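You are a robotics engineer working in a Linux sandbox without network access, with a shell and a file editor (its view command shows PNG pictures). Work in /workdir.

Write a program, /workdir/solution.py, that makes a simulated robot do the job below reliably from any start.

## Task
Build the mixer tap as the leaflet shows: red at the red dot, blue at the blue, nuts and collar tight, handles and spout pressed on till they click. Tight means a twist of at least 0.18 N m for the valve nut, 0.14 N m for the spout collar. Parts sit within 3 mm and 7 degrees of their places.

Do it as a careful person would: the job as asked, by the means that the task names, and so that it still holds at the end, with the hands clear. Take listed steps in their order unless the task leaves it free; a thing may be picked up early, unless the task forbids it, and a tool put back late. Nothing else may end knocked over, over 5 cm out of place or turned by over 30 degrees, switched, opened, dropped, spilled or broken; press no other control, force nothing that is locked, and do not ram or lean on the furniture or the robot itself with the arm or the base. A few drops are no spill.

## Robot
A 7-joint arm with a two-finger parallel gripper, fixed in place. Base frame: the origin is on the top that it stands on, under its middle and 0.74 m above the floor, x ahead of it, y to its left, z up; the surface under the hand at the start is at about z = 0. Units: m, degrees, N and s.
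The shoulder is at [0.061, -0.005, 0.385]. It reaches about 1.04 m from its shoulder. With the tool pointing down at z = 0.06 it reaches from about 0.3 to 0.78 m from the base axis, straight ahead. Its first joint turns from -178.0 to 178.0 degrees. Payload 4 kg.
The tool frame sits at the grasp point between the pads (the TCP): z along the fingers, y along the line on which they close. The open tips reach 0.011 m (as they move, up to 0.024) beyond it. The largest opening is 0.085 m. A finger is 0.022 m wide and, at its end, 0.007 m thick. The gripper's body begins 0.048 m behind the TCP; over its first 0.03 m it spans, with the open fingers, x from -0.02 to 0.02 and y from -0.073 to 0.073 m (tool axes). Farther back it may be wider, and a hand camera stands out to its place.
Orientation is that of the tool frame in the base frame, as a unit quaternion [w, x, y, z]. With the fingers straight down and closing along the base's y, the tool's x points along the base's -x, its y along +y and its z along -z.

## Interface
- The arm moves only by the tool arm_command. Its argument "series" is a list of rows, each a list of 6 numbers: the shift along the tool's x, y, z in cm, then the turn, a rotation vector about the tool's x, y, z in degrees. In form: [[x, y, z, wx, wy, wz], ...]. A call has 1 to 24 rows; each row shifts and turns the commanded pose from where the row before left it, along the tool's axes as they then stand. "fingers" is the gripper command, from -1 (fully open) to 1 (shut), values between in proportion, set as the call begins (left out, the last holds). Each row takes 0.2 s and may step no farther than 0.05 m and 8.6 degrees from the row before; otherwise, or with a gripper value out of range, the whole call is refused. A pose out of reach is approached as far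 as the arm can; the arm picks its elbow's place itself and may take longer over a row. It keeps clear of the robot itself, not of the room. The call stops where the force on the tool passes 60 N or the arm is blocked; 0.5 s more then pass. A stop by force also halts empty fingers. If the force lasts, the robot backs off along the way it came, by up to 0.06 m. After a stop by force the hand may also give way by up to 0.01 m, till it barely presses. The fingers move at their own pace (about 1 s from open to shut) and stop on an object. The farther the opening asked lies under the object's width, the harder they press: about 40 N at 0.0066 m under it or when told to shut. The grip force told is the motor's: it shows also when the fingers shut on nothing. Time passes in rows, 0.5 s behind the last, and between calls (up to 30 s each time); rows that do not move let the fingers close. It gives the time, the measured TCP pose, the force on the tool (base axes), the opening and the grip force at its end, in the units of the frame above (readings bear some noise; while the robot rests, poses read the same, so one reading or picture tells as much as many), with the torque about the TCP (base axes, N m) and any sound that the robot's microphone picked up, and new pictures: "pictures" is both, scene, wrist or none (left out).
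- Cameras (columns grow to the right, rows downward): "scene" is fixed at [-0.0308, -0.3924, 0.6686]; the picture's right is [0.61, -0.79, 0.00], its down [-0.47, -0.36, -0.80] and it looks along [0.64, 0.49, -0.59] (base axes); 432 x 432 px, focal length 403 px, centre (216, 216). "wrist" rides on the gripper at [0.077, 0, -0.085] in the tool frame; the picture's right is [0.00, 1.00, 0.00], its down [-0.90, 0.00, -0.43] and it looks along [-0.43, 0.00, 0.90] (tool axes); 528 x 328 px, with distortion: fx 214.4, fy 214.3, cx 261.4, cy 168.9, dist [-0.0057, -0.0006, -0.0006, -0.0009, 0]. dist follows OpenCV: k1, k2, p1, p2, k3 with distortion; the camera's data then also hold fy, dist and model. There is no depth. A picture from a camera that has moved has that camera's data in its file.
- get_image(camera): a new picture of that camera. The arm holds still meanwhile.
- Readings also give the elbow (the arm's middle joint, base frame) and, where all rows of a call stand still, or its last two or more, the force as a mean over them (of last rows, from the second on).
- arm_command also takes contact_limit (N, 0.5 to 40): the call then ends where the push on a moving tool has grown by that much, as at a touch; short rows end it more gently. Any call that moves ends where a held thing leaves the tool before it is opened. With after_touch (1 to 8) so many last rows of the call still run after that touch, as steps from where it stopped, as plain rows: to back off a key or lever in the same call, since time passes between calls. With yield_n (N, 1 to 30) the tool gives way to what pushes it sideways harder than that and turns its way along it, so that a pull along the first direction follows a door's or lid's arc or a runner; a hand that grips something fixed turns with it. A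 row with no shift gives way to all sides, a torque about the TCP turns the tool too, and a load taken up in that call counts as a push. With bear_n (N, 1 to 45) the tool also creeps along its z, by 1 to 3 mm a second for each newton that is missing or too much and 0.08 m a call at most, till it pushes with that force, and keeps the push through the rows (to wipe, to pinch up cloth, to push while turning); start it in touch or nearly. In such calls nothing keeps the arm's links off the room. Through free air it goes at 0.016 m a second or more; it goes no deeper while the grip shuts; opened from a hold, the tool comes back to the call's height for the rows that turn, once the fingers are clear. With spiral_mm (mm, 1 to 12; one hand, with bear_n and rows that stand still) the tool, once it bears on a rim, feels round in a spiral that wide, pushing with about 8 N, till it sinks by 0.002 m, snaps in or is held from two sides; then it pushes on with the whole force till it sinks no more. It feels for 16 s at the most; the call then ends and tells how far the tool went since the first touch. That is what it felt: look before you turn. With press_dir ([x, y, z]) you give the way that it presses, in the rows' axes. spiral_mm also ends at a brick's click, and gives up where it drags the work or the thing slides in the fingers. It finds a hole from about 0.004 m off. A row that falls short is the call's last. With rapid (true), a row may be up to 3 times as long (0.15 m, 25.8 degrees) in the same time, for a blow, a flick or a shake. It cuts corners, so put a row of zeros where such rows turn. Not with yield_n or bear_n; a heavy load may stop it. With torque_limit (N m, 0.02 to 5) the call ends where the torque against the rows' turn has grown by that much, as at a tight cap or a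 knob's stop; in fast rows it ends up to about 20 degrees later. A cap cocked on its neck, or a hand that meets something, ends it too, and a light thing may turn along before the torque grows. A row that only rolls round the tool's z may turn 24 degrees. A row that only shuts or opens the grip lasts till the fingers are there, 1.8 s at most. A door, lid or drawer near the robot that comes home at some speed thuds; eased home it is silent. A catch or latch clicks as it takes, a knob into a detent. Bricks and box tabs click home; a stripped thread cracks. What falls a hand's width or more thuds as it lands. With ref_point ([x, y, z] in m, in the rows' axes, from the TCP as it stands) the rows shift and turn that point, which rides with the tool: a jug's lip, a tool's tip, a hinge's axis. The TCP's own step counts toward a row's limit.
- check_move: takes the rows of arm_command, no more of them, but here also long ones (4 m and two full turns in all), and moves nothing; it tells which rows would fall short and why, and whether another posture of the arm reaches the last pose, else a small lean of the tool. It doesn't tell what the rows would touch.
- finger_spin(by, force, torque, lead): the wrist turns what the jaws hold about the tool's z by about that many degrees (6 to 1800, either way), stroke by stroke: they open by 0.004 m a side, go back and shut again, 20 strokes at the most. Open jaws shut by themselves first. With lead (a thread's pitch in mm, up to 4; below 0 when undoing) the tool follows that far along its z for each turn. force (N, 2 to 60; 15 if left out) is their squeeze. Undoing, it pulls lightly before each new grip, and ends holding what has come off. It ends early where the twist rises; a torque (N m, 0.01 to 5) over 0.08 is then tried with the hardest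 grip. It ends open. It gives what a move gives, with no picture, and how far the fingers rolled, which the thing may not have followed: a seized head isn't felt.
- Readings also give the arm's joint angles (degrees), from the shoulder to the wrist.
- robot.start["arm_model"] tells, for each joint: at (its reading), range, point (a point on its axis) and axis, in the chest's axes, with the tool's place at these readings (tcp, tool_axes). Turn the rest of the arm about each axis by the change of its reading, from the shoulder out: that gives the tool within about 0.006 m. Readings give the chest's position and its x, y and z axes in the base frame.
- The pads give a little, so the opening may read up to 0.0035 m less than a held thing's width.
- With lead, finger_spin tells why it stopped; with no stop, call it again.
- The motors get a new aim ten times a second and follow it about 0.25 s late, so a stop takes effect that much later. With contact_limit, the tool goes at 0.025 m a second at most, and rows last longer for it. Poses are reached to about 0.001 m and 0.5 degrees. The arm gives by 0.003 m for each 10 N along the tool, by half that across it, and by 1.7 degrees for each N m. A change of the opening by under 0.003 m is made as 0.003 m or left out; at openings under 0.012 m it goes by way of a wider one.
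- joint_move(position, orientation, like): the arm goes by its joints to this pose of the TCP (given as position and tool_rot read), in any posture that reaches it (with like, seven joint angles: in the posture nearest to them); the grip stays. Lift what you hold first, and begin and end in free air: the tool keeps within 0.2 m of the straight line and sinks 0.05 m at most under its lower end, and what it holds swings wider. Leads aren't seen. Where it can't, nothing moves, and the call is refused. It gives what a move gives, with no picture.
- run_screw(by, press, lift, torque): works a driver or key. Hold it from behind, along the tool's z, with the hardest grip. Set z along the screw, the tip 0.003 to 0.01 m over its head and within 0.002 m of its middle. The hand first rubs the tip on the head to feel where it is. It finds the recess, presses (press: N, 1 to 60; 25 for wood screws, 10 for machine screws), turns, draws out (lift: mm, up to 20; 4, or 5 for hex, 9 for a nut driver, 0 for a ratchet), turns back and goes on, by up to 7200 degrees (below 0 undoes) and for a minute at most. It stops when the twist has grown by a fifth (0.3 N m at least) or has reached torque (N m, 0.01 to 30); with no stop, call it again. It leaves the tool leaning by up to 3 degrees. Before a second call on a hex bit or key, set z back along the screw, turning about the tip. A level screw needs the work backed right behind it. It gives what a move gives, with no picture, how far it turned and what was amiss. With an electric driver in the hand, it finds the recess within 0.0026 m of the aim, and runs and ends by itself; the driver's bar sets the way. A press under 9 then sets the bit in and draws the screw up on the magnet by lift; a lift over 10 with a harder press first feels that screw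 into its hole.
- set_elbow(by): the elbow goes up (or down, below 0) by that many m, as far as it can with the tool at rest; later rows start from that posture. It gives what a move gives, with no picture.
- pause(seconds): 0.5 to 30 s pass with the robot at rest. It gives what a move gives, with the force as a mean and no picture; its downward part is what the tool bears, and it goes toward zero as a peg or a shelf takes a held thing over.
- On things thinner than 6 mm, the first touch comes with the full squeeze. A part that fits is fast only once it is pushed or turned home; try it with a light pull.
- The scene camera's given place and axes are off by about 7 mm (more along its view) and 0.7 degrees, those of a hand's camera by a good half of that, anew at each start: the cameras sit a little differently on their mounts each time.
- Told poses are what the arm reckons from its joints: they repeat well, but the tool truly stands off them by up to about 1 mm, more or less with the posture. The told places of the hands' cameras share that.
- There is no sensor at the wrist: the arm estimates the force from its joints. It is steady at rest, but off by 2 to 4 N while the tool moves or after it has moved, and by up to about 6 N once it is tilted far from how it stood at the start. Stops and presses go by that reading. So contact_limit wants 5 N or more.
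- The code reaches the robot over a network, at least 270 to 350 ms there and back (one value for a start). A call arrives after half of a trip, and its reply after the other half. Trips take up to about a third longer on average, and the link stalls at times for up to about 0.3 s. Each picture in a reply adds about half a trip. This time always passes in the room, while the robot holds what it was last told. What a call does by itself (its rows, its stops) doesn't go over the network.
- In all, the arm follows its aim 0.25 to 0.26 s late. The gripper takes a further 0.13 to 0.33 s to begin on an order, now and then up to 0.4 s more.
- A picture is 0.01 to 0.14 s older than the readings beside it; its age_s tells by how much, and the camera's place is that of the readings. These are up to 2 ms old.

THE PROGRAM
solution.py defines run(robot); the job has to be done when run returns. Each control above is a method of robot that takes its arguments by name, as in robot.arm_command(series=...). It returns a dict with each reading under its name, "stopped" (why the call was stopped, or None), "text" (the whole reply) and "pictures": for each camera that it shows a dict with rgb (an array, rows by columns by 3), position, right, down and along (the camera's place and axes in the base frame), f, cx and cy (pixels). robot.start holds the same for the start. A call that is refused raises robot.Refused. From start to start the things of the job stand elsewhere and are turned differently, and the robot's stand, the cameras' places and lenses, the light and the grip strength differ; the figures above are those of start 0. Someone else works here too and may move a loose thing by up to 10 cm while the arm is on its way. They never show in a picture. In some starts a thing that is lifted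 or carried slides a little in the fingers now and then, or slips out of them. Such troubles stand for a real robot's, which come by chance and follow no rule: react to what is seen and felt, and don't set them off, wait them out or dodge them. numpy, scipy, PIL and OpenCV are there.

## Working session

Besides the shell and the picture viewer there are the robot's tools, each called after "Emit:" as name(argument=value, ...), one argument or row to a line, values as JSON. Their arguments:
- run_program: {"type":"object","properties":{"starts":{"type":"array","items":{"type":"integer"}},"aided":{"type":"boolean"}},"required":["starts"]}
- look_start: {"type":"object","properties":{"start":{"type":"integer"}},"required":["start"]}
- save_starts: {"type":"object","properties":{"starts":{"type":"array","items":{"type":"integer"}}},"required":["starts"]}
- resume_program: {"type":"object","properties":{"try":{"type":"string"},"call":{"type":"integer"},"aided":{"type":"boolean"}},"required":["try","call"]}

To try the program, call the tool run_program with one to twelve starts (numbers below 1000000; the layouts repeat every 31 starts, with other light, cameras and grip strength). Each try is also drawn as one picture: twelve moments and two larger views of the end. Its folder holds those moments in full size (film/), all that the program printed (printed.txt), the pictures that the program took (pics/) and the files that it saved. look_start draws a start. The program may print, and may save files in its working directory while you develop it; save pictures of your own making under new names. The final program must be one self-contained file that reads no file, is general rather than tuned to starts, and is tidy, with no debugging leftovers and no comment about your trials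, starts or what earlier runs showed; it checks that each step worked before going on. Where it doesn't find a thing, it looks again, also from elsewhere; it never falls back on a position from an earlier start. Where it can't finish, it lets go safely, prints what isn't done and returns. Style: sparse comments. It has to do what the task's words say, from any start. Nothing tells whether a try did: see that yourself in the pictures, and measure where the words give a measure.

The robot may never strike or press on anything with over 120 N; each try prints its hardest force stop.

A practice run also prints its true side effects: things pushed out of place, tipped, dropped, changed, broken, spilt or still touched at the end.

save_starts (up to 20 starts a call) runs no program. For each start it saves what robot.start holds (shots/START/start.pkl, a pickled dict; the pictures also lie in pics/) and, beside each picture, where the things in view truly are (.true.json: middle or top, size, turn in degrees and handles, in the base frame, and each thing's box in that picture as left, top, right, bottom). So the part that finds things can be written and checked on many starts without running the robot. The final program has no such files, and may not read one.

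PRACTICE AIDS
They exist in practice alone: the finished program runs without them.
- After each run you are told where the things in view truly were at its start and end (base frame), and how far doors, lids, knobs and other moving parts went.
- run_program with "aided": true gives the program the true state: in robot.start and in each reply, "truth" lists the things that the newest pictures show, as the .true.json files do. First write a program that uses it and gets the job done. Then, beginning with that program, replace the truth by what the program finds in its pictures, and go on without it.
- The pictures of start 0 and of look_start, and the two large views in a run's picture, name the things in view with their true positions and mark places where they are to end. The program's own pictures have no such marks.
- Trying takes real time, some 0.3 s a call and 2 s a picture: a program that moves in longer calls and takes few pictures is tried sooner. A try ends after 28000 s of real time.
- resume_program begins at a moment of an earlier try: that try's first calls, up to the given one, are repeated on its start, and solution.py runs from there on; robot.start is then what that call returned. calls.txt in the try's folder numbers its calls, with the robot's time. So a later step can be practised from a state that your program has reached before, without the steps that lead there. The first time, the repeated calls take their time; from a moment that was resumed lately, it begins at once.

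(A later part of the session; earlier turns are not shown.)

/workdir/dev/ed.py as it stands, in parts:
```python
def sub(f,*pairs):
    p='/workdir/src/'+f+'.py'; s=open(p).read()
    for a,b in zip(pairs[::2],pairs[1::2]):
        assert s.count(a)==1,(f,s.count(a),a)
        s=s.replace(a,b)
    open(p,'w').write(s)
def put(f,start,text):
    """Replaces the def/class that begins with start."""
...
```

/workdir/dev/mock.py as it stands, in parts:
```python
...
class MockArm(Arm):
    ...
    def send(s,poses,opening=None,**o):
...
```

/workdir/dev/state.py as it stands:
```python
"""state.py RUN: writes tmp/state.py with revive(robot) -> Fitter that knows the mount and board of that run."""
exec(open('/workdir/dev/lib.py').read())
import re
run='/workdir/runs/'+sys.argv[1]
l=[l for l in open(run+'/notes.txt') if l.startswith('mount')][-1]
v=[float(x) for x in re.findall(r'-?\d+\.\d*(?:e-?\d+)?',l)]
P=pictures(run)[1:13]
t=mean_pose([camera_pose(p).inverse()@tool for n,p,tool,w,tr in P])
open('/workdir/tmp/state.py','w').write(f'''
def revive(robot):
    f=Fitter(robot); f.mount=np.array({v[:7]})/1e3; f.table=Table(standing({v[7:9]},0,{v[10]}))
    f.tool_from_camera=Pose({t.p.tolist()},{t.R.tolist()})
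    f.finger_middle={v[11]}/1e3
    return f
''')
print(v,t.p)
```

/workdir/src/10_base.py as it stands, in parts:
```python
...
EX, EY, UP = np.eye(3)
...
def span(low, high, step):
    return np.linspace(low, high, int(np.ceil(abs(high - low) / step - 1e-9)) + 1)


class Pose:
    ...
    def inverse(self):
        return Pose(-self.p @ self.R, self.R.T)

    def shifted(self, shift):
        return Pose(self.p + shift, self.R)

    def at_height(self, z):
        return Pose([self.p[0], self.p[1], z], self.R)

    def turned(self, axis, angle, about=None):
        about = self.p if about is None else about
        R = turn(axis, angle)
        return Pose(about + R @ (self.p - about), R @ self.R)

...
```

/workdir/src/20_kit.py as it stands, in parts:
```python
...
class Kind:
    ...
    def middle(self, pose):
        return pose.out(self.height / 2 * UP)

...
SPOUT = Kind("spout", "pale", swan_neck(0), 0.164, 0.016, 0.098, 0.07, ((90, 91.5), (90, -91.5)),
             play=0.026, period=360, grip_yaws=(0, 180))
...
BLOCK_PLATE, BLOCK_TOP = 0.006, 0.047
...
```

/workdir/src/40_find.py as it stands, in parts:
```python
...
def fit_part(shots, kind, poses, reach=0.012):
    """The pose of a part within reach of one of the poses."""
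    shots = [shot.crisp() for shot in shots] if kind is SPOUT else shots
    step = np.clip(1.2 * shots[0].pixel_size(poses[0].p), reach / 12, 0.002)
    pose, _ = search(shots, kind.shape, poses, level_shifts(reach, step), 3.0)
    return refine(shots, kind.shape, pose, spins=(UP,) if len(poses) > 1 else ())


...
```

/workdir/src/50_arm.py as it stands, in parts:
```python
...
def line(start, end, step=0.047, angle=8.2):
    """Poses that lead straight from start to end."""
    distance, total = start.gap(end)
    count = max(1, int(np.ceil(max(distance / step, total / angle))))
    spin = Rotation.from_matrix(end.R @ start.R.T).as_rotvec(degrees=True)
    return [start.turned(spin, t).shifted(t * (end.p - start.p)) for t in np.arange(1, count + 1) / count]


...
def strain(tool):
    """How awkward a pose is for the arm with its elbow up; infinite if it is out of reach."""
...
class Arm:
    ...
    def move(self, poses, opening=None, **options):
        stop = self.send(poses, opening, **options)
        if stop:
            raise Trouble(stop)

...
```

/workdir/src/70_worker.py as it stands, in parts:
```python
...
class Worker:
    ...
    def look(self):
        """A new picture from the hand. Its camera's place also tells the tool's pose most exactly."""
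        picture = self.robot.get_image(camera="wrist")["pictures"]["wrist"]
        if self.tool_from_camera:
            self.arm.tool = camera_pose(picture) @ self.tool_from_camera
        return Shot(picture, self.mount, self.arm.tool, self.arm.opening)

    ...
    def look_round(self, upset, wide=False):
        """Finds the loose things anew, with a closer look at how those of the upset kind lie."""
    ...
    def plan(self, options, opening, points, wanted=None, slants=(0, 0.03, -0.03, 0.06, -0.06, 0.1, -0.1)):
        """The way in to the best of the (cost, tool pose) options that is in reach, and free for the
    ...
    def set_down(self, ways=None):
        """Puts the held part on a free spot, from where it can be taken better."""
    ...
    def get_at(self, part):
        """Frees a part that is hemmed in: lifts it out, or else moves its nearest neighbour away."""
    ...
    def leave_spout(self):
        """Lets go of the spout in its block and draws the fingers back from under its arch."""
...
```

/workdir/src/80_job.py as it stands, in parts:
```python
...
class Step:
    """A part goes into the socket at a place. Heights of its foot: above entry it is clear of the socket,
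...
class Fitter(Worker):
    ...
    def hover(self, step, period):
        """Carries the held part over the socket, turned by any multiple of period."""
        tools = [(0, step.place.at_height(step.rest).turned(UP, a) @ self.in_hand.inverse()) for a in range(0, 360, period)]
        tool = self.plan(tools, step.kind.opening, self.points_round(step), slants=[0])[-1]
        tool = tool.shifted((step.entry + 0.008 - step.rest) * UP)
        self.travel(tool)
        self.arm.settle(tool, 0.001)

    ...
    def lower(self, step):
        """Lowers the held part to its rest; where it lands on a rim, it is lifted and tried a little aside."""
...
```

```bash
cd /workdir && cat src/70_worker.py
```

```text
# ---------------------------------------------------------------- looking, reaching, carrying

OVERVIEW = 0.31
GRIP_ROOM, TURN_ROOM = 0.084, 0.105


def leaning(yaw, lean):
    return hanging((0, 0), 0, yaw).R @ turn(EY, lean)


def grips_at(part, spot, yaws):
    """Tool poses with the finger tips at a spot, or as near as table and palm allow; the hand may lean
    about its closing line."""
    points = part.points()
    for lean, yaw in lattice(span(-55, 55, 5), yaws):
        R = leaning(yaw, lean)
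        slope = abs(R[2, 0])
        height = max(spot[2], points[:, 2].min() + 0.0025 + (0.011 - 0.01 * slope) * slope)
        tool = Pose([*spot[:2], height] - R @ [-0.01 * R[2, 0], 0, tip_reach(part.kind.width)], R)
        lifts = [lift for lift in span(0, 0.021, 0.003) if not in_palm(tool.into(points - lift * UP))]
        if lifts:
            yield tool.shifted(lifts[0] * UP)


def grips(part):
    """Ways to take a part so that it can be set upright, as (cost, tool pose)."""
    kind, axis = part.kind, part.pose.R[:, 2]
    if abs(axis[2]) > 0.9:
        yaws = part.pose.yaw + np.array(kind.grip_yaws)
        spot = part.pose.out(kind.tips * UP) if part.stands() else part.ground()
    else:
        yaws = heading(axis) + np.array([0, 180])
        spot = part.pose.out(kind.waist * UP) - 0.008 * UP
    for tool in grips_at(part, spot, yaws):
        askew = angle_between(tool.R[:, 2], -axis)
        yield (askew > 1) + askew / 25 + 10 * (not part.stands() and askew > max(part.pose.tilt, 90) - 33), tool


def makeshift_grips(part):
    """Other ways to take a lying part: the spout anywhere along its tube, the rest by their two ends."""
    ends = [(a, b) for _, a, b in SPOUT.shape.rods] if part.kind is SPOUT else [(0 * UP, part.kind.height * UP)]
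    for a, b in part.pose.out(ends):
        yaws = heading(b - a) + np.array([0, 180] if part.kind is SPOUT else [-90, 90])
        for tool in grips_at(part, (a + b) / 2 - 0.008 * UP, yaws):
            yield (180 - tool.tilt) / 25, tool


def side_views(spout):
    """Tool poses over the spout, with their cost, from which the camera looks past its arch at the block."""
    back = unit((SHOULDER - spout.p) * (1, 1, 0))
    for side, lean in lattice([-90, 90], span(0, 30, 5)):
        tool = hanging(spout.p, 0.223, spout.yaw + side).turned(np.cross(UP, back), lean)
        yield lean / 25 + abs(polar(tool)[3]) / 180, tool


def way_in(tool, checks, gap, slants):
    """Corners of a way from above to a tool pose that is free for all (hand, points), or None."""
    level = unit(tool.R[:, 0] * (1, 1, 0))
    for slant, rise in lattice(slants, (0.06, 0.025)):
        door = tool.shifted(slant * level + rise * UP)
        corners = [door, tool.shifted(0.012 * UP), tool]
        poses = through(corners[::-1] + [door.shifted(0.2 * UP)], 0.01)
        if all(hand.clearance(poses, points, gap) >= gap for hand, points in checks):
            return corners
    return None


def apart_from(points, place):
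    """The points without those of the socket at a place."""
    return points[np.hypot(*(points - place)[:, :2].T) > 0.029]


class Worker:
    """Looks, moves among the things, takes parts up and sets them down."""

    def __init__(self, robot):
        self.robot, self.arm = robot, Arm(robot)
        self.mount, self.tool_from_camera, self.finger_middle = None, None, 0.0
        self.table, self.held, self.in_hand = None, None, None

    def look(self):
        """A new picture from the hand. Its camera's place also tells the tool's pose most exactly."""
        picture = self.robot.get_image(camera="wrist")["pictures"]["wrist"]
        if self.tool_from_camera:
            self.arm.tool = camera_pose(picture) @ self.tool_from_camera
        return Shot(picture, self.mount, self.arm.tool, self.arm.opening)

    def look_from(self, xy, yaw, height=OVERVIEW):
        goal = polar(hanging(xy, height, yaw))
        goal[0], goal[3] = np.clip(goal[0], 0.27, 0.67), np.clip(goal[3], -155, 155)
        self.travel(from_polar(goal), FULL_OPENING)
        return self.look()

    def look_closely(self, place):
        tools = [(0, hanging(place, 0.12, yaw)) for yaw in range(0, 360, 10)]
        self.travel(self.plan(tools, 0.05, self.table.points(), slants=[0])[-1], 0.05)
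        return self.look()

    def spot_board(self):
        """A rough pose of the board, from where the hand is or else from a look round."""
        for azimuth in (None, 0, 45, 90, -45, -90):
            if azimuth is None:
                shots = [self.look()]
            else:
                shots = [self.look_from(standing(SHOULDER, 0, azimuth).out(0.5 * EX), azimuth)]
            shots.append(Shot(self.robot.get_image(camera="scene")["pictures"]["scene"]))
            pose, score = max(map(find_board, shots), key=lambda found: found[1])
            if score > 0.42:
                return pose.at_height(0)
        raise Trouble("the tap's board is not to be seen")

    def overview(self, board, wide=False):
        stations = np.array([(-0.25, 0), (-0.25, 0.16), (0, 0.16), (0.25, 0.16), (0.25, 0), (0, -0.04)])
        stations, slant = (stations * (1.3, 1.5), 30) if wide else (stations, 90)
        return [self.look_from(board.out([x, side * y, 0]), board.yaw + slant + 90 * (side - 1))
                for side in (-1, 1) for x, y in stations[::-side]]

    def get_bearings(self):
        """Finds the board and the things round it, and calibrates the hand camera on the board."""
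        board = self.spot_board()
        shots = self.overview(board)
        self.tool_from_camera = mean_pose([s.told.inverse() @ s.tool for s in shots])
        self.mount, board = calibrate(shots, board, np.zeros(7))
        for i, shot in enumerate(shots):
            shots[i] = Shot(shot.picture, self.mount, shot.tool, shot.opening)
        board = max((board, board.turned(UP, 180)), key=lambda pose: match(shots, BOARD, pose))
        self.table, self.arm.facing = Table(board), heading(board.p - SHOULDER)
        self.table.update(shots)
        shots = best_views(shots, board.p, 4)
        for yaw in self.arm.facing + np.array([90, 0, -90]):
            shots.append(self.look_from(standing(board.p, 0, yaw).out(-0.03 * EX), yaw, 0.21))
        for x in SOCKET_RADII:
            with suppress(Trouble):
                shots.append(self.look_closely(board.out(x * EX)))
        self.mount, self.table.board = calibrate(shots, board, self.mount)
        last = shots[-1]
        pads = refine([Shot(last.picture, self.mount)], pad_edges(last.opening), last.tool, last.tool.R.T[1:])
        self.finger_middle = last.tool.into(pads.p)[1]
        note("mount", self.mount * 1e3, self.table.board.p, self.table.board.yaw, self.finger_middle * 1e3)  #DEV
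        return shots

    def look_round(self, upset, wide=False):
        """Finds the loose things anew, with a closer look at how those of the upset kind lie."""
        shots = self.overview(self.table.board, wide)
        self.table.update(shots, upset)
        for part in [] if upset is SPOUT else self.table.loose(upset):
            with suppress(Trouble):
                spot = part.ground()
                part.pose, _ = find_part([self.look_closely(spot)] + best_views(shots, spot, 3), upset, spot, True)
                note("SAY close", round(part.pose.tilt), true(upset, spot)[-34:])  #DEV

    def hand(self, opening=None):
        opening = min(self.arm.opening if opening is None else opening, FULL_OPENING)
        return Hand(opening, self.held and self.held.kind, self.in_hand)

    def route(self, goal, opening=None):
        """Poses up, and poses across and down to goal, no higher than the things on the way call for."""
        start, end = self.arm.polar(), polar(goal)
        hands, points = (self.hand(), self.hand(opening)), self.table.points(self.held) if self.table else STAND_POINTS
        gap = 0.03 if self.held and self.held.kind is SPOUT else 0.016
        for height in span(min(start[2], end[2], OVERVIEW), OVERVIEW, 0.02):
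            over_start, over_end = (np.r_[c[:2], max(c[2], height), c[3:]] for c in (start, end))
            across = through([from_polar(over_start)] + arc(over_start, over_end), 0.016)
            if all(hand.clearance(across, points, gap) >= gap for hand in hands):
                break
        step = 0.022 if self.held else 0.048
        rise = arc(start, over_start, step) if height > start[2] else []
        across = [from_polar(over_start)] + arc(over_start, over_end, step)
        sink = across[-1:] + arc(over_end, end, step) if height > end[2] else []
        return rise, across + sink

    def travel(self, goal, opening=None):
        self.arm.unwind()
        rise, rest = self.route(goal, opening)
        if rise and opening and abs(opening - self.arm.opening) > 0.002:
            self.arm.move(rise)
            rise = []
        self.arm.move(rise + rest, opening)

    def plan(self, options, opening, points, wanted=None, slants=(0, 0.03, -0.03, 0.06, -0.06, 0.1, -0.1)):
        """The way in to the best of the (cost, tool pose) options that is in reach, and free for the
        hand and for the part that it holds or wants."""
        self.arm.unwind()
        hand, ranked = self.hand(opening), []
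        for cost, tool in options:
            cost += strain(tool) + strain(tool.at_height(max(tool.p[2] + 0.1, 0.17))) / 2 + abs(polar(tool)[3]) / 180
            gap = hand.clearance([tool], points, 0.014) if cost < 30 else 0
            if gap > 0.0015:
                ranked.append((cost + 0.016 / gap, gap, tool))
        for cost, gap, tool in sorted(ranked, key=lambda option: option[0])[:100]:
            checks = [(hand, points)]
            if wanted:
                checks.append((Hand(opening, wanted.kind, tool.inverse() @ wanted.pose),
                               points[KDTree(wanted.points()).query(points)[0] > 0.012]))
            corners = way_in(tool, checks, min(0.8 * gap, 0.008), slants)
            if corners and self.arm.reaches(sum(self.route(corners[0]), []) + through(corners)):
                note("plan cost %.1f gap %.1f" % (cost, gap * 1e3), polar(tool), corners[0].p - tool.p)  #DEV
                return corners
        raise Blocked("no free way for the hand")

    def sight(self, part, door):
        """Goes to the start of the way in and corrects the part's pose by a picture from there."""
        kind, table, opening = part.kind, self.table, part.kind.opening
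        if kind is SPOUT and part.stands():
            self.travel(min(side_views(part.pose), key=lambda view: view[0] + strain(view[1]))[1], opening)
            shots = [self.look()]
            table.block = refine(shots, BLOCK, search(shots, BLOCK, [table.block], level_shifts(0.012, 0.001))[0])
            pose, score = in_block(table.block, part.pose.yaw), match(shots, BLOCK, table.block)
        else:
            self.travel(door, opening)
            turns = span(-20, 20, 10) if kind.period or abs(part.pose.R[2, 2]) < 0.9 else [0]
            shots = [self.look()]
            pose = fit_part(shots, kind, [part.pose.turned(UP, a, kind.middle(part.pose)) for a in turns])
            score = likeness(shots, kind, pose)
        note("sight", kind.name, pose.p, (pose.p - part.pose.p) * 1e3, round(pose.yaw), round(score, 2), true(kind, pose.p))  #DEV
        if score < 0.3:
            raise Trouble("the %s is not where it was" % kind.name)
        part.pose = pose

    def feels(self, kind):
        """Whether the fingers have stopped on a thing of that width."""
        return -0.5 * kind.squeeze < self.arm.opening - kind.width < 0.008

    def holds(self):
        """Whether the held part is still there once the fingers have had time to shut."""
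        self.arm.aim = self.arm.tool
        self.arm.send([self.arm.aim] * 4)
        return self.feels(self.held.kind)

    def grasp(self, part, options):
        """Shuts the fingers on a part where it is; gives the corners of the way out."""
        arm, kind, before = self.arm, part.kind, part.pose
        arm.raise_elbow()
        corners = self.plan(options, kind.opening, self.table.points(part), part)
        self.sight(part, corners[0])
        corners = [part.pose @ before.inverse() @ corner for corner in corners]
        if kind is SPOUT:
            self.travel(corners[0])
        try:
            arm.aim = arm.tool
            arm.move(through([arm.aim] + corners), contact_limit=8)
            arm.settle(corners[-1], 0.001)
            arm.grip(kind.width - kind.squeeze)
            if not self.feels(kind):
                raise Trouble("the fingers did not get the " + kind.name)
        except Trouble:
            arm.grip(kind.opening)
            arm.move(through([arm.aim] + [corner for corner in corners[::-1] if corner.p[2] > arm.aim.p[2]]))
            raise
        self.look()
        self.held, self.in_hand = part, arm.tool.inverse() @ part.pose
        self.in_hand.p[1] += self.finger_middle - kind.middle(self.in_hand)[1]
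        note("in hand", self.in_hand.p * 1e3, arm.opening)  #DEV
        return corners[-2::-1]

    def take(self, part, ways=grips):
        way_out = self.grasp(part, ways(part))
        self.arm.move(through([self.arm.aim] + way_out, 0.006 if part.kind is SPOUT else 0.016))

    def held_pose(self):
        return self.arm.tool @ self.in_hand

    def let_go(self):
        part = self.held
        part.pose, self.held = self.held_pose(), None
        self.arm.grip(part.kind.opening)

    def holds_true(self):
        """Whether a new picture shows the held part sitting in the fingers as it was taken."""
        shots, shape = [self.look()], self.held.kind.shape
        here, best = (search(shots, shape, [self.held_pose()], np.outer(span(-reach, reach, 0.0003), self.arm.tool.R[:, 0]))[1]
                      for reach in (0.0018, 0.009))
        fit = refine(shots, shape, self.held_pose(), self.arm.tool.R.T[:2])  #DEV
        note("hold", (fit.p - self.held_pose().p) @ self.arm.tool.R * 1e3, "%.2f best %.2f at 0" % (here, best), self.arm.opening, self.held_pose().p, true(self.held.kind, self.held_pose().p))  #DEV
        return here > max(0.6 * best, 0.33)

    def free_spots(self, count=10):
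        """Places near the board with room for the hand, the best first."""
        points = self.table.points(self.held)
        spots = self.table.board.out(lattice(span(-0.24, 0.24, 0.02), span(-0.2, 0.1, 0.02), [0]))
        room = np.array([np.hypot(*(points - spot)[:, :2].T).min() for spot in spots])
        off_reach = np.abs(np.hypot(*(spots - SHOULDER)[:, :2].T) - 0.55)
        cost = 0.1 * (off_reach + np.linalg.norm(spots - self.table.board.p, axis=1)) - np.minimum(room, 0.07)
        return spots[np.argsort(cost)][:4 * count:4]

    def layings(self):
        """Ways to put the held part on the table, as (cost, tool pose): standing if the hand can lean
        that far, else on its side with its top towards the robot, for the next grip to stand it up."""
        kind, axis = self.held.kind, self.in_hand.R[:, 2]
        askew, spots = heading((-axis[2], -axis[0])), self.free_spots()
        for tilt, side, yaw in lattice([0, 10, kind.falls[0][0], self.held.pose.tilt], [-1, 1], span(0, 345, 15)):
            lean = wrap(side * tilt - askew)
            if abs(lean) < 60 and (tilt or side > 0):
                R = leaning(yaw, lean) @ self.in_hand.R
                for spot in spots:
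                    cost = tilt / 5 if tilt <= 10 else tilt / 10 + angle_between(R[:, 2] * (1, 1, 0), -spot) / 45
                    yield cost, kind.resting(spot, R).shifted(0.003 * UP) @ self.in_hand.inverse()

    def set_down(self, ways=None):
        """Puts the held part on a free spot, from where it can be taken better."""
        arm, part = self.arm, self.held
        corners = self.plan(ways or self.layings(), part.kind.opening, self.table.points(part))
        self.travel(corners[0])
        arm.move(through(corners[:2], 0.022))
        arm.feel(-0.018 * UP)
        self.let_go()
        R = turn(UP, part.pose.yaw) if part.pose.tilt < 30 else part.pose.R
        part.pose = part.kind.resting(part.ground() * (1, 1, 0), R)
        arm.move(through([arm.aim] + corners[-2::-1]))

    def lift_out(self, part):
        """Moves a lying part to a free spot, with its top towards the robot."""
        kind = part.kind if part.kind is SPOUT else replace(part.kind, width=part.kind.height)
        moved, part.pose = Part(kind, part.pose), None
        try:
            self.take(moved, makeshift_grips)
            poses = [kind.resting(spot + 0.003 * UP, turn(UP, yaw) @ moved.pose.R)
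                     for spot in self.free_spots() for yaw in range(0, 360, 15)]
            self.set_down((angle_between(pose.R[:, 2], -pose.p) / 45, pose @ self.in_hand.inverse()) for pose in poses)
        finally:
            part.pose = None if self.held else moved.pose

    def get_at(self, part):
        """Frees a part that is hemmed in: lifts it out, or else moves its nearest neighbour away."""
        note("SAY get at")  #DEV
        if abs(part.pose.tilt - 90) < 20 and part.kind not in HANDLES.values():
            try:
                self.lift_out(part)
                return
            except Blocked:
                if self.held:
                    raise
        others = {np.linalg.norm(other.ground() - part.ground()): other
                  for kind in SMALL_PARTS for other in self.table.loose(kind) if other is not part}
        if min(others, default=np.inf) > 0.08:
            raise Blocked("the hand cannot get at the " + part.kind.name)
        self.take(others[min(others)])
        self.set_down()

    def swings(self):
        """Ways to turn the spout in its block, as (cost, grip, angle)."""
        spout = self.table.spout
        points = apart_from(self.table.points(spout), spout.pose.p)
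        for cost, grip in grips(spout):
            hand = Hand(SPOUT.opening, SPOUT, grip.inverse() @ spout.pose)
            for side in (-1, 1) if cost < 2.3 else ():
                for angle in side * span(0, 120, 10):
                    tool = grip.turned(UP, angle, spout.pose.p)
                    effort = strain(grip.shifted(0.1 * UP)) + strain(tool.shifted(0.1 * UP))
                    if effort > 5 or abs(polar(grip)[3] + angle) > 140 or hand.clearance([tool], points, 0.012) < 0.012:
                        break
                    yield cost + effort, grip, angle

    def make_room(self, place, room):
        """Swings the spout round in its block if its arch hangs over a place where the hand has to work."""
        arm, table, spout = self.arm, self.table, self.table.spout
        loose = [part.pose.p for part in table.parts if part.pose and not part.fitted]
        sockets = [table.board.out(x * EX) for x in SOCKET_RADII]

        def lack(angle, places, room):
            arch = spout.pose.turned(UP, angle).out(np.outer(span(0.03, 0.092, 0.01), EX))
            return np.maximum(room - np.linalg.norm((arch[:, None] - places)[..., :2], axis=2).min(0), 0).sum()

        def drawback(swing):
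            cost, _, angle = swing
            crowding = 2 * lack(angle, [place], room) + lack(angle, loose, GRIP_ROOM) + lack(angle, sockets, TURN_ROOM)
            return crowding + 0.005 * cost + 1e-5 * abs(angle)
        if spout.fitted or not spout.stands() or lack(0, [place], room) < 0.012:
            return
        _, grip, angle = min(self.swings(), key=drawback, default=(0, None, 0))
        if lack(angle, [place], room) < lack(0, [place], room) - 0.012:
            note("SAY swing", angle, "%.3f %.3f %.3f" % (lack(0, [place], room), lack(angle, [place], room), lack(angle, sockets, TURN_ROOM)), "lean %d" % round(180 - grip.tilt))  #DEV
            with suppress(Blocked):
                self.grasp(spout, [(0, grip)])
                arm.move([arm.aim.turned(UP, a, spout.pose.p) for a in span(0, angle, 6)])
                self.leave_spout()

    def leave_spout(self):
        """Lets go of the spout in its block and draws the fingers back from under its arch."""
        arm, spout = self.arm, self.held
        self.let_go()
        spout.pose = in_block(self.table.block, spout.pose.yaw)
        arm.move(line(arm.aim, arm.aim.shifted(-0.08 * arm.aim.R[:, 2]), 0.02))
```

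```bash
cd /workdir && cat src/80_job.py; cat tmp/exp.py; cat dev/build.py dev/ed.py
```

```text
# ---------------------------------------------------------------- the job

PITCH, SPARE_TWIST = 0.0015, 0.06


@dataclass
class Step:
    """A part goes into the socket at a place. Heights of its foot: above entry it is clear of the socket,
    under inside it has found its way in, at rest it is let go, and at home it ends."""
    kind: Kind
    place: Pose
    entry: float
    inside: float
    rest: float
    home: float
    twist: float = 0.0
    click: bool = False


def leaflet_steps(board, red_x):
    red, middle, blue = (board @ standing((x, 0), 0, -90) for x in (red_x, 0, -red_x))
    sides = {"red": red, "blue": blue}.items()
    return ([Step(SEAL, place, 0.072, 0.0675, 0.0655, 0.04) for _, place in sides]
            + [Step(CARTRIDGES[colour], place, 0.072, 0.06, 0.054, 0.054) for colour, place in sides]
            + [Step(NUT, place, 0.108, 0.0702, 0.068, 0.064, twist=0.18) for _, place in sides]
            + [Step(BUSH, middle, 0.072, 0.065, 0.061, 0.047)]
            + [Step(COLLAR, middle, 0.075, 0.0704, 0.068, 0.064, twist=0.14)]
            + [Step(SHROUD, place, 0.108, 0.066, 0.06, 0.06) for _, place in sides]
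            + [Step(HANDLES[colour], place, 0.108, 0.098, 0.091, 0.09, click=True) for colour, place in sides]
            + [Step(SPOUT, middle, 0.1, 0.0705, 0.047, 0.047, click=True)])


def likeliest_opening(touches):
    """Where an opening lies, from the places at which a part has landed on its bevelled rim."""
    spots, touches = level_shifts(0.008, 0.0002), np.array(touches)
    off = np.linalg.norm((spots[:, None] - touches)[..., :2], axis=2)
    level = touches[:, 2] - np.minimum(off, 0.0027)
    uneven = np.log1p(((level - np.median(level, axis=1, keepdims=True)) / 0.0005) ** 2).sum(1)
    tried = 3 * np.exp(-(off / 0.001) ** 2).sum(1)
    far = 2 * np.log1p(((spots[:, :2] / (0.0013, 0.0008)) ** 2).sum(1))
    return spots[np.argmin(uneven + tried + far)]


def fit_at_home(shots, step):
    """The height and turn in which a part shows on its socket, and its score."""
    shape = NECK if step.kind is SPOUT else step.kind.shape
    poses = [step.place.at_height(step.home).turned(UP, a) for a in (span(-20, 20, 1) if step.kind.period else [0])]
    pose, _ = search(shots, shape, poses, np.outer(span(-0.002, 0.012, 0.0005), UP))
    pose = refine(shots, shape, pose, (UP,), (UP,) if step.kind.period else ())
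    return pose, match(shots, shape, pose)


class Fitter(Worker):
    """Carries out the leaflet's steps."""

    def read_steps(self):
        for _ in range(3):
            with suppress(Trouble):
                shots = self.get_bearings()
                left, right = (share(shots, "red", dot) - share(shots, "blue", dot) for dot in self.table.board.out(DOTS))
                return leaflet_steps(self.table.board, -SOCKET_PITCH if left > right else SOCKET_PITCH)
        raise Trouble("the tap's board was not found")

    def points_round(self, step):
        return apart_from(self.table.points(self.held), step.place.p)

    def choose(self, kind):
        if not self.table.loose(kind):
            raise Trouble("no %s is to be seen" % kind.name)
        return min(self.table.loose(kind), key=lambda part: np.linalg.norm(part.pose.p - self.table.board.p))

    def hover(self, step, period):
        """Carries the held part over the socket, turned by any multiple of period."""
        tools = [(0, step.place.at_height(step.rest).turned(UP, a) @ self.in_hand.inverse()) for a in range(0, 360, period)]
        tool = self.plan(tools, step.kind.opening, self.points_round(step), slants=[0])[-1]
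        tool = tool.shifted((step.entry + 0.008 - step.rest) * UP)
        self.travel(tool)
        self.arm.settle(tool, 0.001)

    def put_away(self):
        """Stands the spout in its block; anything else, or a spout that will not go there, goes on the table."""
        if self.held.kind is SPOUT and self.table.block:
            with suppress(Trouble):
                step = Step(SPOUT, self.table.block, BLOCK_TOP + 0.02, BLOCK_TOP - 0.015, 0, 0)
                self.hover(step, 10)
                self.lower(step)
                self.leave_spout()
                return
        self.set_down()

    def bring(self, step):
        """Ends with the part held over its socket; one that is held askew is put down and taken anew."""
        kind, doubts = step.kind, 0
        for _ in range(8):
            part = self.choose(kind)
            if kind is not SPOUT:
                self.make_room(step.place.p, TURN_ROOM if step.twist else GRIP_ROOM)
                self.make_room(part.pose.p, GRIP_ROOM)
            try:
                self.take(part)
            except Blocked:
                self.get_at(part)
                continue
            if part.stands() and (kind is SPOUT or self.in_hand.tilt > 168):
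                self.hover(step, kind.period or 10)
                if kind in (SEAL, SPOUT) or doubts == 2 or self.holds_true():
                    return
                doubts += 1
            self.put_away()
        raise Trouble("the %s cannot be taken upright" % kind.name)

    def lower(self, step):
        """Lowers the held part to its rest; where it lands on a rim, it is lifted and tried a little aside."""
        arm, socket = self.arm, standing(step.place.p, 0, self.arm.tool.yaw)
        drops_in = step.rest - step.home > 0.01
        over, touches = arm.aim.shifted(-0.003 * UP), []
        for _ in range(16):
            target = socket.out(likeliest_opening(touches)) if touches else socket.p
            over = over.shifted((target - self.held_pose().p) * (1, 1, 0))
            arm.move([arm.aim.at_height(over.p[2] + 0.005), over.shifted(0.005 * UP), over])
            touched = arm.feel((step.rest - (0 if drops_in else 0.006) - self.held_pose().p[2]) * UP)
            touches.append(socket.into(self.held_pose().p))
            note("lowered", round((touches[-1][2] - step.rest) * 1e3, 1), touches[-1][:2] * 1e3, "aimed", socket.into(target)[:2] * 1e3, touched)  #DEV
            if touches[-1][2] < step.inside:
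                if (touched or drops_in) and self.feels(step.kind):
                    return
                break
            over = over.at_height(arm.tool.p[2] + 0.003)
        raise Trouble("the %s does not find its seat" % step.kind.name)

    def free_rolls(self, step, tool, hand):
        """The widest range of rolls through which the hand can turn at a socket."""
        rolls, points = span(-100, 100, 5), self.points_round(step)
        for gap in (0.012, 0.008, 0.005, 0.002):
            free = [hand.clearance([tool.turned(UP, roll)], points, gap) >= gap for roll in rolls]
            runs = [rolls[run] for run in ndimage.find_objects(ndimage.label(free)[0])]
            widest = max(runs, key=len, default=[])
            if len(widest) > 9:
                return widest[0], widest[-1]
        raise Trouble("no room to turn the " + step.kind.name)

    def strokes(self, step, sense, turns):
        """Grips a nut anew for each stroke, and gives the roll at which the stroke has to end."""
        arm, kind, axis, opening = self.arm, step.kind, step.place.p, step.kind.width + 0.011
        tool = hanging(axis, step.rest + 0.001 + tip_reach(kind.width), heading(axis - SHOULDER))
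        first, last = self.free_rolls(step, tool, Hand(opening))[::sense]
        start = tool.turned(UP, first)
        while turns > 0:
            if arm.opening < opening - 0.003:
                arm.grip(opening)
            if not min(first, last) - 4 < arm.polar()[3] < max(first, last) + 4:
                self.travel(start)
            arm.aim = arm.tool
            back = [tool.turned(UP, roll) for roll in span(arm.polar()[3], first, 22)]
            arm.move(line(arm.aim, back[0]) + back[1:])
            arm.settle(start, 0.0008)
            arm.grip(0)
            if not self.feels(kind):
                raise Trouble("the %s is not on its thread" % kind.name)
            yield last
            turns -= max(abs(first - arm.polar()[3]), 30) / 360

    def screw(self, step):
        """Runs a nut down stroke by stroke until it has held the twist twice in a row."""
        arm, proofs = self.arm, 0
        for last in self.strokes(step, -1, 7):
            angle, before = last + 15 - arm.polar()[3], arm.twist()
            stop = arm.send(arm.rolled(angle, 12, PITCH * angle / 360 * UP), torque_limit=0.28)
            note("stroke", round(last + 15 - angle - arm.polar()[3]), bool(stop), arm.twist())  #DEV
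            stiff = stop or proofs or arm.twist() - before > 0.15
            proofs = proofs + 1 if stiff and self.held_twist(step.kind) > step.twist + SPARE_TWIST else 0
            if proofs == 2:
                return
        raise Trouble("the %s does not come tight" % step.kind.name)

    def held_twist(self, kind):
        """Turns on in small steps, then makes the same steps with open fingers, and compares the twists."""
        arm, start, twists = self.arm, self.arm.aim, []
        steps = arm.rolled(-15, 3, 0 * UP)
        for pose in steps:
            arm.move([pose])
            twists.append(arm.twist())
        arm.grip(kind.width + 0.011)
        arm.move([start])
        for pose in steps:
            arm.move([pose])
            twists.append(-arm.twist())
        note("twist %.2f" % (sum(twists) / len(steps)), twists)  #DEV
        return sum(twists) / len(steps)

    def unscrew(self, step):
        """Turns a nut back until a light pull lifts it."""
        arm = self.arm
        for last, _ in self.strokes(step, 1, 5):
            angle = last - arm.polar()[3]
            arm.move(arm.rolled(angle, 12, PITCH * angle / 360 * UP))
            if not arm.feel(0.006 * UP, 8):
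                return
        raise Trouble("the %s does not come off" % step.kind.name)

    def true_up(self, step, clicks):
        """Lets go of a seated part to see how it is turned, and corrects that before a click locks it."""
        arm, kind = self.arm, step.kind
        for _ in range(3):
            grip = arm.tool
            arm.grip(kind.opening)
            arm.move(line(arm.aim, arm.aim.shifted(0.07 * UP), 0.022))
            pose, score = fit_at_home([self.look()], step)
            arm.aim, error = arm.tool, wrap(step.place.yaw - pose.yaw)
            note("SAY yaw %.1f %.2f" % (error, score), true(kind, pose.p)[-40:-20])  #DEV
            arm.move(line(arm.aim, grip, 0.022))
            arm.settle(grip, 0.0008)
            arm.grip(kind.width - kind.squeeze)
            if abs(error) < 1.5 or score < 0.3 or arm.clicks > clicks:
                return
            arm.move([arm.aim.turned(UP, a, step.place.p) for a in span(0, error, 4)])

    def press(self, kind, clicks):
        """Pushes harder and harder until one more click has been heard."""
        for force in (15, 25, 35, 45, 45):
            self.arm.bear(force)
            if self.arm.clicks > clicks:
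                note("click at", force)  #DEV
                return
        raise Trouble("the %s did not click" % kind.name)

    def press_cap(self, step, clicks):
        arm = self.arm
        tool = hanging(step.place.p, step.inside + step.kind.height + tip_reach(0) + 0.002, arm.tool.yaw)
        arm.move(line(arm.aim, tool))
        arm.grip(0)
        arm.settle(tool, 0.0006)
        arm.feel(-0.015 * UP)
        self.press(step.kind, clicks)

    def shows_home(self, step, shots):
        if step.kind is SEAL:
            mouth = step.place.at_height(RIM)
            _, clear = search(shots, Shape([(r, 0) for r in SOCKET_RADII[SOCKET_PITCH]]), [mouth], level_shifts(0.001, 0.0005))
            note("seal check %.2f %.2f" % (clear, share(shots, "black", mouth.p + level_shifts(0.005, 0.001))), true(SEAL, mouth.p))  #DEV
            return clear > 0.6 and share(shots, "black", mouth.p + level_shifts(0.005, 0.001)) > 0.58
        pose, score = fit_at_home(shots, step)
        note("check", step.kind.name, "dz %.1f" % (1e3 * (pose.p[2] - step.home)), "%.2f/%.1f" % (score, pose.gap(step.place)[1]), true(step.kind, pose.p))  #DEV
        return pose.p[2] < step.home + 0.005 and pose.gap(step.place)[1] < 6 and score > 0.2

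    def check(self, step):
        """Looks at the fitted part, and again from other sides if that leaves a doubt."""
        arm, shots = self.arm, []
        above = max(step.entry, step.home + step.kind.height) + 0.04
        arm.move(line(arm.aim, arm.aim.at_height(above), 0.022))
        side = -np.sign(arm.polar()[3]) or 1
        for tool in [hanging(arm.aim.p, above + 0.01, arm.aim.yaw + side * a) for a in (0, 90, 45)]:
            if shots:
                if self.hand().clearance([tool], self.table.points(), 0.01) < 0.01:
                    continue
                self.travel(tool)
            shots.append(self.look())
            if (step.kind is not SPOUT or len(shots) > 1) and self.shows_home(step, shots):
                return
        raise Trouble("the %s does not sit right" % step.kind.name)

    def take_back(self, step, part, tool):
        """Takes a part that does not sit right off the tap again, if it is there."""
        arm, kind = self.arm, step.kind
        self.travel(tool.shifted(0.04 * UP), kind.opening)
        arm.feel(-0.038 * UP, 8)
        arm.grip(kind.width - kind.squeeze)
        if self.feels(kind):
            if step.twist:
                self.unscrew(step)
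            if arm.feel(0.03 * UP, 40):
                raise Trouble("the %s does not come off" % kind.name)
            self.held = part
        part.fitted = False

    def lost_at(self, step):
        """Whether the held part has slipped out right over its socket."""
        return (self.held and self.held.kind is step.kind is not SPOUT and not self.holds()
                and np.hypot(*(self.held_pose().p - step.place.p)[:2]) < 0.01)

    def fit(self, step):
        clicks = self.arm.clicks
        try:
            self.bring(step)
            self.lower(step)
        except Trouble:
            if not self.lost_at(step):
                raise
            note("SAY lost at socket")  #DEV
        part, tool = self.held, self.arm.tool.shifted(step.place.at_height(step.rest).p - self.held_pose().p)
        if step.kind is SPOUT:
            self.true_up(step, clicks)
            self.press(SPOUT, clicks)
        self.let_go()
        part.fitted, part.pose = True, step.place.at_height(step.home)
        try:
            if step.twist:
                self.screw(step)
            elif step.click and step.kind is not SPOUT:
                self.press_cap(step, clicks)
            self.check(step)
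        except Trouble:
            note("TROUBLE after release", sys.exc_info()[1])  #DEV
            self.take_back(step, part, tool)
            raise

    def empty_hand(self):
        if self.held and self.holds():
            self.put_away()
        self.held = None

    def complete(self, step, tries=8):
        """Fits a part; whenever something goes wrong, it frees the hand, looks round and begins anew."""
        fitted, wide = sum(part.fitted for part in self.table.parts), False
        for attempt in range(tries):
            try:
                if attempt:
                    self.empty_hand()
                    wide = not wide and not self.table.loose(step.kind)
                    self.look_round(step.kind, wide)
                self.fit(step)
                return
            except Trouble as trouble:
                note("TROUBLE", trouble); self.look(); self.robot.get_image(camera="scene")  #DEV
                if attempt == tries - 1 or fitted != sum(part.fitted for part in self.table.parts):
                    raise
                print("Trying the %s again: %s." % (step.kind.name, trouble))

    def withdraw(self):
        """Lets go of what is held, where it is borne, and takes the hand up out of the way."""
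        arm = self.arm
        with suppress(Exception):
            self.empty_hand()
        with suppress(Trouble):
            if self.held:
                arm.feel(-0.25 * UP)
            if arm.reading["grasp_force"] > 2:
                arm.grip(arm.opening + 0.014)
            arm.move(line(arm.aim, arm.aim.at_height(max(arm.aim.p[2], OVERVIEW))))


def run(robot):
    fitter, steps = Fitter(robot), leaflet_steps(Pose(), SOCKET_PITCH)
    try:
        steps = fitter.read_steps()
        while steps:
            note("STEP", steps[0].kind.name, 0)  #DEV
            fitter.complete(steps[0])
            steps.pop(0)
        print("The tap is built.")
    except Exception as trouble:
        isinstance(trouble, Trouble) or note(_tb.format_exc())  #DEV
        print("Stopped: %s. Not done: %s." % (trouble, ", ".join(step.kind.name for step in steps)))
    fitter.withdraw()
def run(robot):
    f=revive(robot); steps=leaflet_steps(f.table.board,-SOCKET_PITCH); f.arm.facing=heading(f.table.board.p-SHOULDER)
    for s in steps[:-1]:
        p=[p for p in f.table.parts if p.kind is s.kind and not p.fitted][0]; p.fitted,p.pose=True,s.place.at_height(s.home)
    note('STEP spout 0'); f.look_round(SPOUT)
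    try: f.complete(steps[-1],4)
    except Trouble as e: print(e)
    f.withdraw()
"""build.py [final | extra files...]: lines ending in '#DEV' are left out of the final build."""
import glob,sys
s=''.join(open(f).read() for f in sorted(glob.glob('/workdir/src/*.py')))
if sys.argv[1:]==['final']:
    s=''.join(l for l in s.splitlines(True) if not l.rstrip().endswith('#DEV')).rstrip()+'\n'
else:
    for f in sys.argv[1:]: s+='\n'+open(f).read()
    s+=open('/workdir/dev/devlog.py').read()
compile(s,'solution.py','exec')
open('/workdir/solution.py','w').write(s); print(len(s.splitlines()),'lines')
def sub(f,*pairs):
    p='/workdir/src/'+f+'.py'; s=open(p).read()
    for a,b in zip(pairs[::2],pairs[1::2]):
        assert s.count(a)==1,(f,s.count(a),a)
        s=s.replace(a,b)
    open(p,'w').write(s)
def put(f,start,text):
    """Replaces the def/class that begins with start."""
    p='/workdir/src/'+f+'.py'; L=open(p).read().splitlines(True)
    i=[k for k,l in enumerate(L) if l.lstrip().startswith(start)]; assert len(i)==1,(f,start,i); i=i[0]
    ind=len(L[i])-len(L[i].lstrip()); j=i+1
    while j<len(L) and (not L[j].strip() or len(L[j])-len(L[j].lstrip())>ind): j+=1
    if text:
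        while not L[j-1].strip(): j-=1
    open(p,'w').write(''.join(L[:i])+text.lstrip('\n')+''.join(L[j:]))
```

```bash
cd /workdir && ls runs | tail -15 && ls runs/034* && cat runs/034*/notes.txt | cut -c1-220 | tail -80; cat dev/devlog.py; cat tmp/state.py | cut -c1-200
```

```text
025_start21
025_start23
025_start46
025_start48
025_start53
025_start58
026_start58
027_start58
028_start58
029_start58
030_start58
031_start58
032_start58
033_start58
034_start21
calls.txt
film
film.png
log.pkl
notes.txt
pics
printed.txt
solution.py
sight spout [0.4432 0.361  0.0083] [ 1.2521 22.4001  0.    ] 134 0.27 TRUE [0.39, 0.377] yaw 126.0 tilt 90 z [-0.003, 0.022]
TROUBLE the spout is not where it was
  #43 get_i camera=wrist  
  #44 get_i camera=scene  
  #45 arm_c series=14 fingers=-1.0 1066.9 [0.6169,0.3731,0.3097] [0.0,2.2,-1.3] 0.0851 0.1 tz -0.12 j[30,59,-15,29,13,93,98] 
  #46 get_i camera=wrist  
  #47 arm_c series=5 fingers=-1.0 1069.3 [0.5178,0.4893,0.3099] [1.3,1.6,-1.7] 0.0851 0.0 tz 0.01 j[43,58,-14,31,12,92,84] 
  #48 get_i camera=wrist  
  #49 arm_c series=6 fingers=-1.0 1073.0 [0.3606,0.332,0.3098] [-0.9,0.0,-0.6] 0.0851 0.0 tz -0.13 j[34,26,-19,94,9,62,79] 
  #50 get_i camera=wrist  
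  #51 arm_c series=5 fingers=-1.0 1076.2 [0.2301,0.21,0.3116] [-1.6,0.4,0.0] 0.0851 0.1 tz -0.14 j[29,3,-23,123,2,54,83] 
  #52 get_i camera=wrist  
  #53 arm_c series=6 fingers=-1.0 1078.9 [0.325,0.046,0.3102] [0.9,3.0,1.6] 0.0851 0.1 tz -0.07 j[5,2,-4,124,0,54,125] 
  #54 get_i camera=wrist  
  #55 arm_c series=6 fingers=-1.0 1082.3 [0.5015,0.1897,0.3089] [-1.9,1.3,-0.6] 0.0851 0.2 tz 0.03 j[20,28,-5,88,2,64,110] 
  #56 get_i camera=wrist  
  #57 arm_c series=23 fingers=-1.0 1089.1 [0.4452,0.2478,0.3095] [0.8,0.9,-1.2] 0.0851 0.0 tz -0.13 j[58,28,38,93,-18,65,-60] 
  #58 get_i camera=wrist  
  #59 arm_c series=7 fingers=-1.0 1092.0 [0.3254,0.0471,0.3086] [1.3,2.3,-1.2] 0.0851 0.1 tz -0.14 j[53,1,46,126,-2,53,-52] 
  #60 get_i camera=wrist  
  #61 arm_c series=5 fingers=-1.0 1094.6 [0.4099,-0.0727,0.3091] [-1.1,1.3,-1.2] 0.0851 0.1 tz -0.01 j[27,17,50,112,-16,58,-15] 
  #62 get_i camera=wrist  
  #63 arm_c series=7 fingers=-1.0 1097.6 [0.5877,0.1048,0.3105] [-0.3,1.8,-0.1] 0.0851 0.1 tz -0.06 j[35,40,44,76,-28,75,-36] 
  #64 get_i camera=wrist  
  #65 arm_c series=5 fingers=-1.0 1100.2 [0.6817,0.2491,0.3113] [-0.3,0.2,0.0] 0.0851 0.0 tz -0.09 j[31,59,39,31,-33,95,-57] 
  #66 get_i camera=wrist  
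  #67 arm_c series=4 fingers=-1.0 1102.4 [0.6161,0.3727,0.3091] [0.5,1.3,-1.6] 0.0851 0.1 tz 0.09 j[44,59,41,32,-34,95,-68] 
  #68 get_i camera=wrist  
leaflet [0.6898 0.1446 0.    ] 0.8607726105747588
block [0.5141 0.0774 0.    ] 0.5927330713497905
spout [0.514  0.0776 0.006 ] 79.00692417279089 0.10069405059048368
lying spout [0.4835 0.3983 0.0078] [-0.7122 -0.702   0.    ] [-0.7018  0.7119  0.0262] 0.503046222529107
  #69 set_e by=0.3 1110.4 [0.6163,0.373,0.3096] [-1.7,1.7,0.5] 0.0851 0.0 tz -0.16 j[36,57,9,32,-8,91,-76] out of reach, approached as far as the arm can: row 1
  #70 check series=16  every row is in reach
plan cost 10.0 gap 14.0 [  0.4993  43.019    0.0274   1.57     1.2329 -44.9831] [0.   0.   0.06]
  #71 arm_c series=13 fingers=0.012 1115.8 [0.424,0.3397,0.0871] [1.1,2.5,0.4] 0.0416 0.1 tz -0.13 j[44,57,4,136,4,-59,-3] 
  #72 get_i camera=wrist  
sight spout [0.4822 0.3999 0.0078] [-1.305  1.604  0.   ] 133 0.53 TRUE [0.39, 0.377] yaw 126.0 tilt 90 z [-0.003, 0.022]
  #73 arm_c series=2 1117.8 [0.4233,0.3433,0.0883] [-0.7,1.7,0.6] 0.0416 0.1 tz -0.35 j[46,57,3,136,2,-58,-3] 
  #74 arm_c series=4 contact=8 1121.3 [0.4221,0.3438,0.0264] [-0.9,-0.1,1.1] 0.0416 0.1 tz -0.1 j[46,68,3,132,1,-66,-3] 
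  #75 arm_c series=3 1122.7 [0.4224,0.3443,0.0274] [1.5,1.9,0.3] 0.0416 0.1 tz -0.14 j[46,68,3,132,1,-65,-3] 
  #76 arm_c series=1 fingers=0.906 1124.6 [0.4224,0.3442,0.0275] [1.6,1.9,0.4] 0.0161 43.3 tz -0.15 j[46,68,3,132,1,-65,-3] 
  #77 get_i camera=wrist  
in hand [44.0493  0.3137 71.7956] 0.0161
  #78 arm_c series=11 1128.3 [0.422,0.3442,0.0876] [-0.4,2.3,-0.4] 0.0161 44.0 tz -0.39 j[46,57,3,136,1,-58,-3] 
  #79 check series=16  every row is in reach
plan cost 1.6 gap 13.6 [  0.4787  10.6553   0.0819  22.4514 -17.2391  41.6525] [0.   0.   0.06]
  #80 arm_c series=24 1135.3 [0.5311,0.0891,0.2151] [-0.5,2.5,0.1] 0.0161 43.8 tz 0.11 j[22,69,14,41,2,114,22] 
  #81 arm_c series=3 1136.8 [0.5314,0.0888,0.1555] [-1.5,-0.6,-0.4] 0.0161 44.1 tz -0.05 j[22,73,13,42,2,108,20] 
  #82 arm_c series=3 1138.3 [0.5305,0.0884,0.1573] [0.0,2.9,-0.6] 0.0161 44.1 tz 0.22 j[22,73,13,43,2,108,20] 
  #83 arm_c series=3 1139.8 [0.5307,0.0882,0.1537] [-0.4,1.1,-0.5] 0.0161 44.3 tz 0.11 j[22,73,13,43,2,108,20] 
  #84 arm_c series=24 contact=5 1145.4 [0.5302,0.088,0.09] [-0.3,1.2,1.3] 0.0161 43.7 tz 0.15 j[21,79,12,41,1,104,19] stopped in row 24: the force on the tool changed by as much as was asked; the commanded pose now lies 
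lowered 8.1 [-0.6106 -0.2193] aimed [0. 0.] True
  #85 arm_c series=1 fingers=0.012 1147.1 [0.5302,0.088,0.09] [-0.2,1.2,0.9] 0.0416 0.0 tz 0.16 j[21,79,12,41,1,104,19] 
  #86 arm_c series=5 1149.2 [0.5669,0.1124,0.1361] [-0.8,-0.3,-0.1] 0.0416 0.0 tz -0.2 j[22,83,24,23,-9,117,22] out of reach, approached as far as the arm can: row 5 (row 5: joint 6 at its end (1 is at the shoulder); sho
Traceback (most recent call last):
  File "solution.py", line 1794, in run
    try: _run(_Log(robot))
         ~~~~^^^^^^^^^^^^^
  File "solution.py", line 1752, in run
    try: f.complete(steps[-1],4)
         ~~~~~~~~~~^^^^^^^^^^^^^
  File "solution.py", line 1705, in complete
    self.fit(step)
    ~~~~~~~~^^^^^^
  File "solution.py", line 1668, in fit
    self.bring(step)
    ~~~~~~~~~~^^^^^^
  File "solution.py", line 1493, in bring
    self.put_away()
    ~~~~~~~~~~~~~^^
  File "solution.py", line 1473, in put_away
    self.set_down()
    ~~~~~~~~~~~~~^^
  File "solution.py", line 1301, in set_down
    corners = self.plan(ways or self.layings(), part.kind.opening, self.table.points(part))
                                                ^^^^^^^^^
AttributeError: 'NoneType' object has no attribute 'kind'

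cpu 18

# ---- development logging
import sys, pickle as _pickle, time as _time, traceback as _tb
np.set_printoptions(precision=4, suppress=True, linewidth=200)
def note(*a):
    with open('notes.txt', 'a') as f: print(*a, file=f)
class _Log:
    def __init__(s, robot):
        s._r = robot; s.start = robot.start; s.Refused = robot.Refused; s.n = 0
        s._dump('start', {}, robot.start)
    def _dump(s, name, kw, d):
        rec = {k: v for k, v in d.items() if k != 'pictures'}
        rec['pictures'] = {c: dict(p, rgb=cv2.imencode('.png', np.asarray(p['rgb']))[1]) for c, p in (d.get('pictures') or {}).items()}
        with open('log.pkl', 'ab') as f: _pickle.dump((s.n, name, kw, rec), f)
        if d.get('pictures') and d.get('truth') is not None: _Log.truth = d['truth']
    def __getattr__(s, name):
        def call(**kw):
            s.n += 1
            try: d = getattr(s._r, name)(**kw)
            except s.Refused as e:
                note('#%d' % s.n, name, 'REFUSED', e); raise
            s._dump(name, kw, d)
            skip = ('t:', 'position', 'tool_rot', 'force:', 'ft_torque', 'width', 'grasp_force', 'joint angles', 'elbow', 'chest', 'truth', 'joints allow', 'mean force')
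            k2 = {k: (len(v) if k == 'series' else round(v, 3) if isinstance(v, float) else v) for k, v in kw.items()}
            extra = ' | '.join(l for l in d['text'].split('\n') if not l.startswith(skip))[:330] if name != 'get_image' else ''
            vals = ' '.join(str(d[k]) for k in ('t', 'position', 'force', 'width', 'grasp_force') if k in d)
            if 'joint angles' in d: vals += ' tz %s j%s' % (d['ft_torque'][2], [round(j) for j in d['joint angles']])
            note('  #%d' % s.n, name[:5], ' '.join('%s=%s' % (k[:7], v) for k, v in k2.items()), vals.replace(', ', ','), extra)
            return d
        return call
_Log.truth = None
def true(kind, p):
    c = [t for t in _Log.truth or [] if all(w in t['name'] for w in kind.name.split()) and (kind is not SPOUT or 'swan' in t['name'])]
    if not c: return ''
    t = min(c, key=lambda t: np.hypot(*(t['centre'][:2] - p[:2])))
    return 'TRUE %s yaw %s tilt %s z %s' % (t['centre'][:2], t['yaw'], t['tilt'], t['foot_top_z'])
_run = run
def run(robot):
    t = _time.process_time()
    try: _run(_Log(robot))
    except BaseException:
        note(_tb.format_exc()); raise
    finally: note('cpu', round(_time.process_time() - t))

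def revive(robot):
    f=Fitter(robot); f.mount=np.array([1.2613, 0.0249, -9.0876, -5.2498, -5.8253, -4.3134, -1.9737])/1e3; f.table=Table(standing([0.4737, 0.2187],0,-134.9208945104296))
    f.tool_from_camera=Pose([0.0016090133356643128, 0.034011076583580914, 0.10914488951102537],[[-0.0009378276429550803, 0.9999989529096889, 0.0011021156190436088], [-0.9025805743071798, -0.0003719816
    f.finger_middle=0.346457787108522/1e3
    return f
```

```bash
cd /workdir && cat > tmp/e.py <<'EOF'
import sys; sys.path.insert(0,'/workdir/dev')
from ed import *
put('80_job','def put_away','''
    def put_away(self):
        """Stands the spout in its block; anything else, or a spout that will not go there, goes on the table."""
        if self.held.kind is SPOUT and self.table.block:
            with suppress(Trouble):
                step = Step(SPOUT, self.table.block, BLOCK_TOP + 0.02, BLOCK_TOP - 0.015, 0, 0)
                self.hover(step, 10)
                self.lower(step)
                self.leave_spout()
        if self.held:
            self.set_down()
''')
sub('80_job','''        tools = [(0, step.place.at_height(step.rest).turned(UP, a) @ self.in_hand.inverse()) for a in range(0, 360, period)]
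        tool = self.plan(tools, step.kind.opening''','''        tools = [step.place.at_height(step.rest).turned(UP, a) @ self.in_hand.inverse() for a in range(0, 360, period)]
        options = [(min(strain(drawn_back(tool)), 10), tool) for tool in tools]
        tool = self.plan(options, step.kind.opening''',
'''                self.get_at(part)
''','''                self.get_at(part)
                self.look_round(kind)
''')
sub('70_worker','''        arm.move(line(arm.aim, arm.aim.shifted(-0.08 * arm.aim.R[:, 2]), 0.02))''','''        arm.send(line(arm.aim, drawn_back(arm.aim), 0.02))''',
'''def grips_at(part''','''def drawn_back(tool):
    return tool.shifted(-0.08 * tool.R[:, 2])


def grips_at(part''',
'''            turns = span(-20, 20, 10) if kind.period or abs(part.pose.R[2, 2]) < 0.9 else [0]
            shots = [self.look()]
            pose = fit_part(shots, kind, [part.pose.turned(UP, a, kind.middle(part.pose)) for a in turns])
''','''            angle, reach = (2, 0.005) if kind is SPOUT else (20, 0.012)
            turns = span(-angle, angle, angle / 2) if kind.period or abs(part.pose.R[2, 2]) < 0.9 else [0]
            shots = [self.look()]
            pose = fit_part(shots, kind, [part.pose.turned(UP, a, kind.middle(part.pose)) for a in turns], reach)
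''')
EOF
python tmp/e.py && python dev/build.py tmp/state.py tmp/exp.py
```

```text
1804 lines
```

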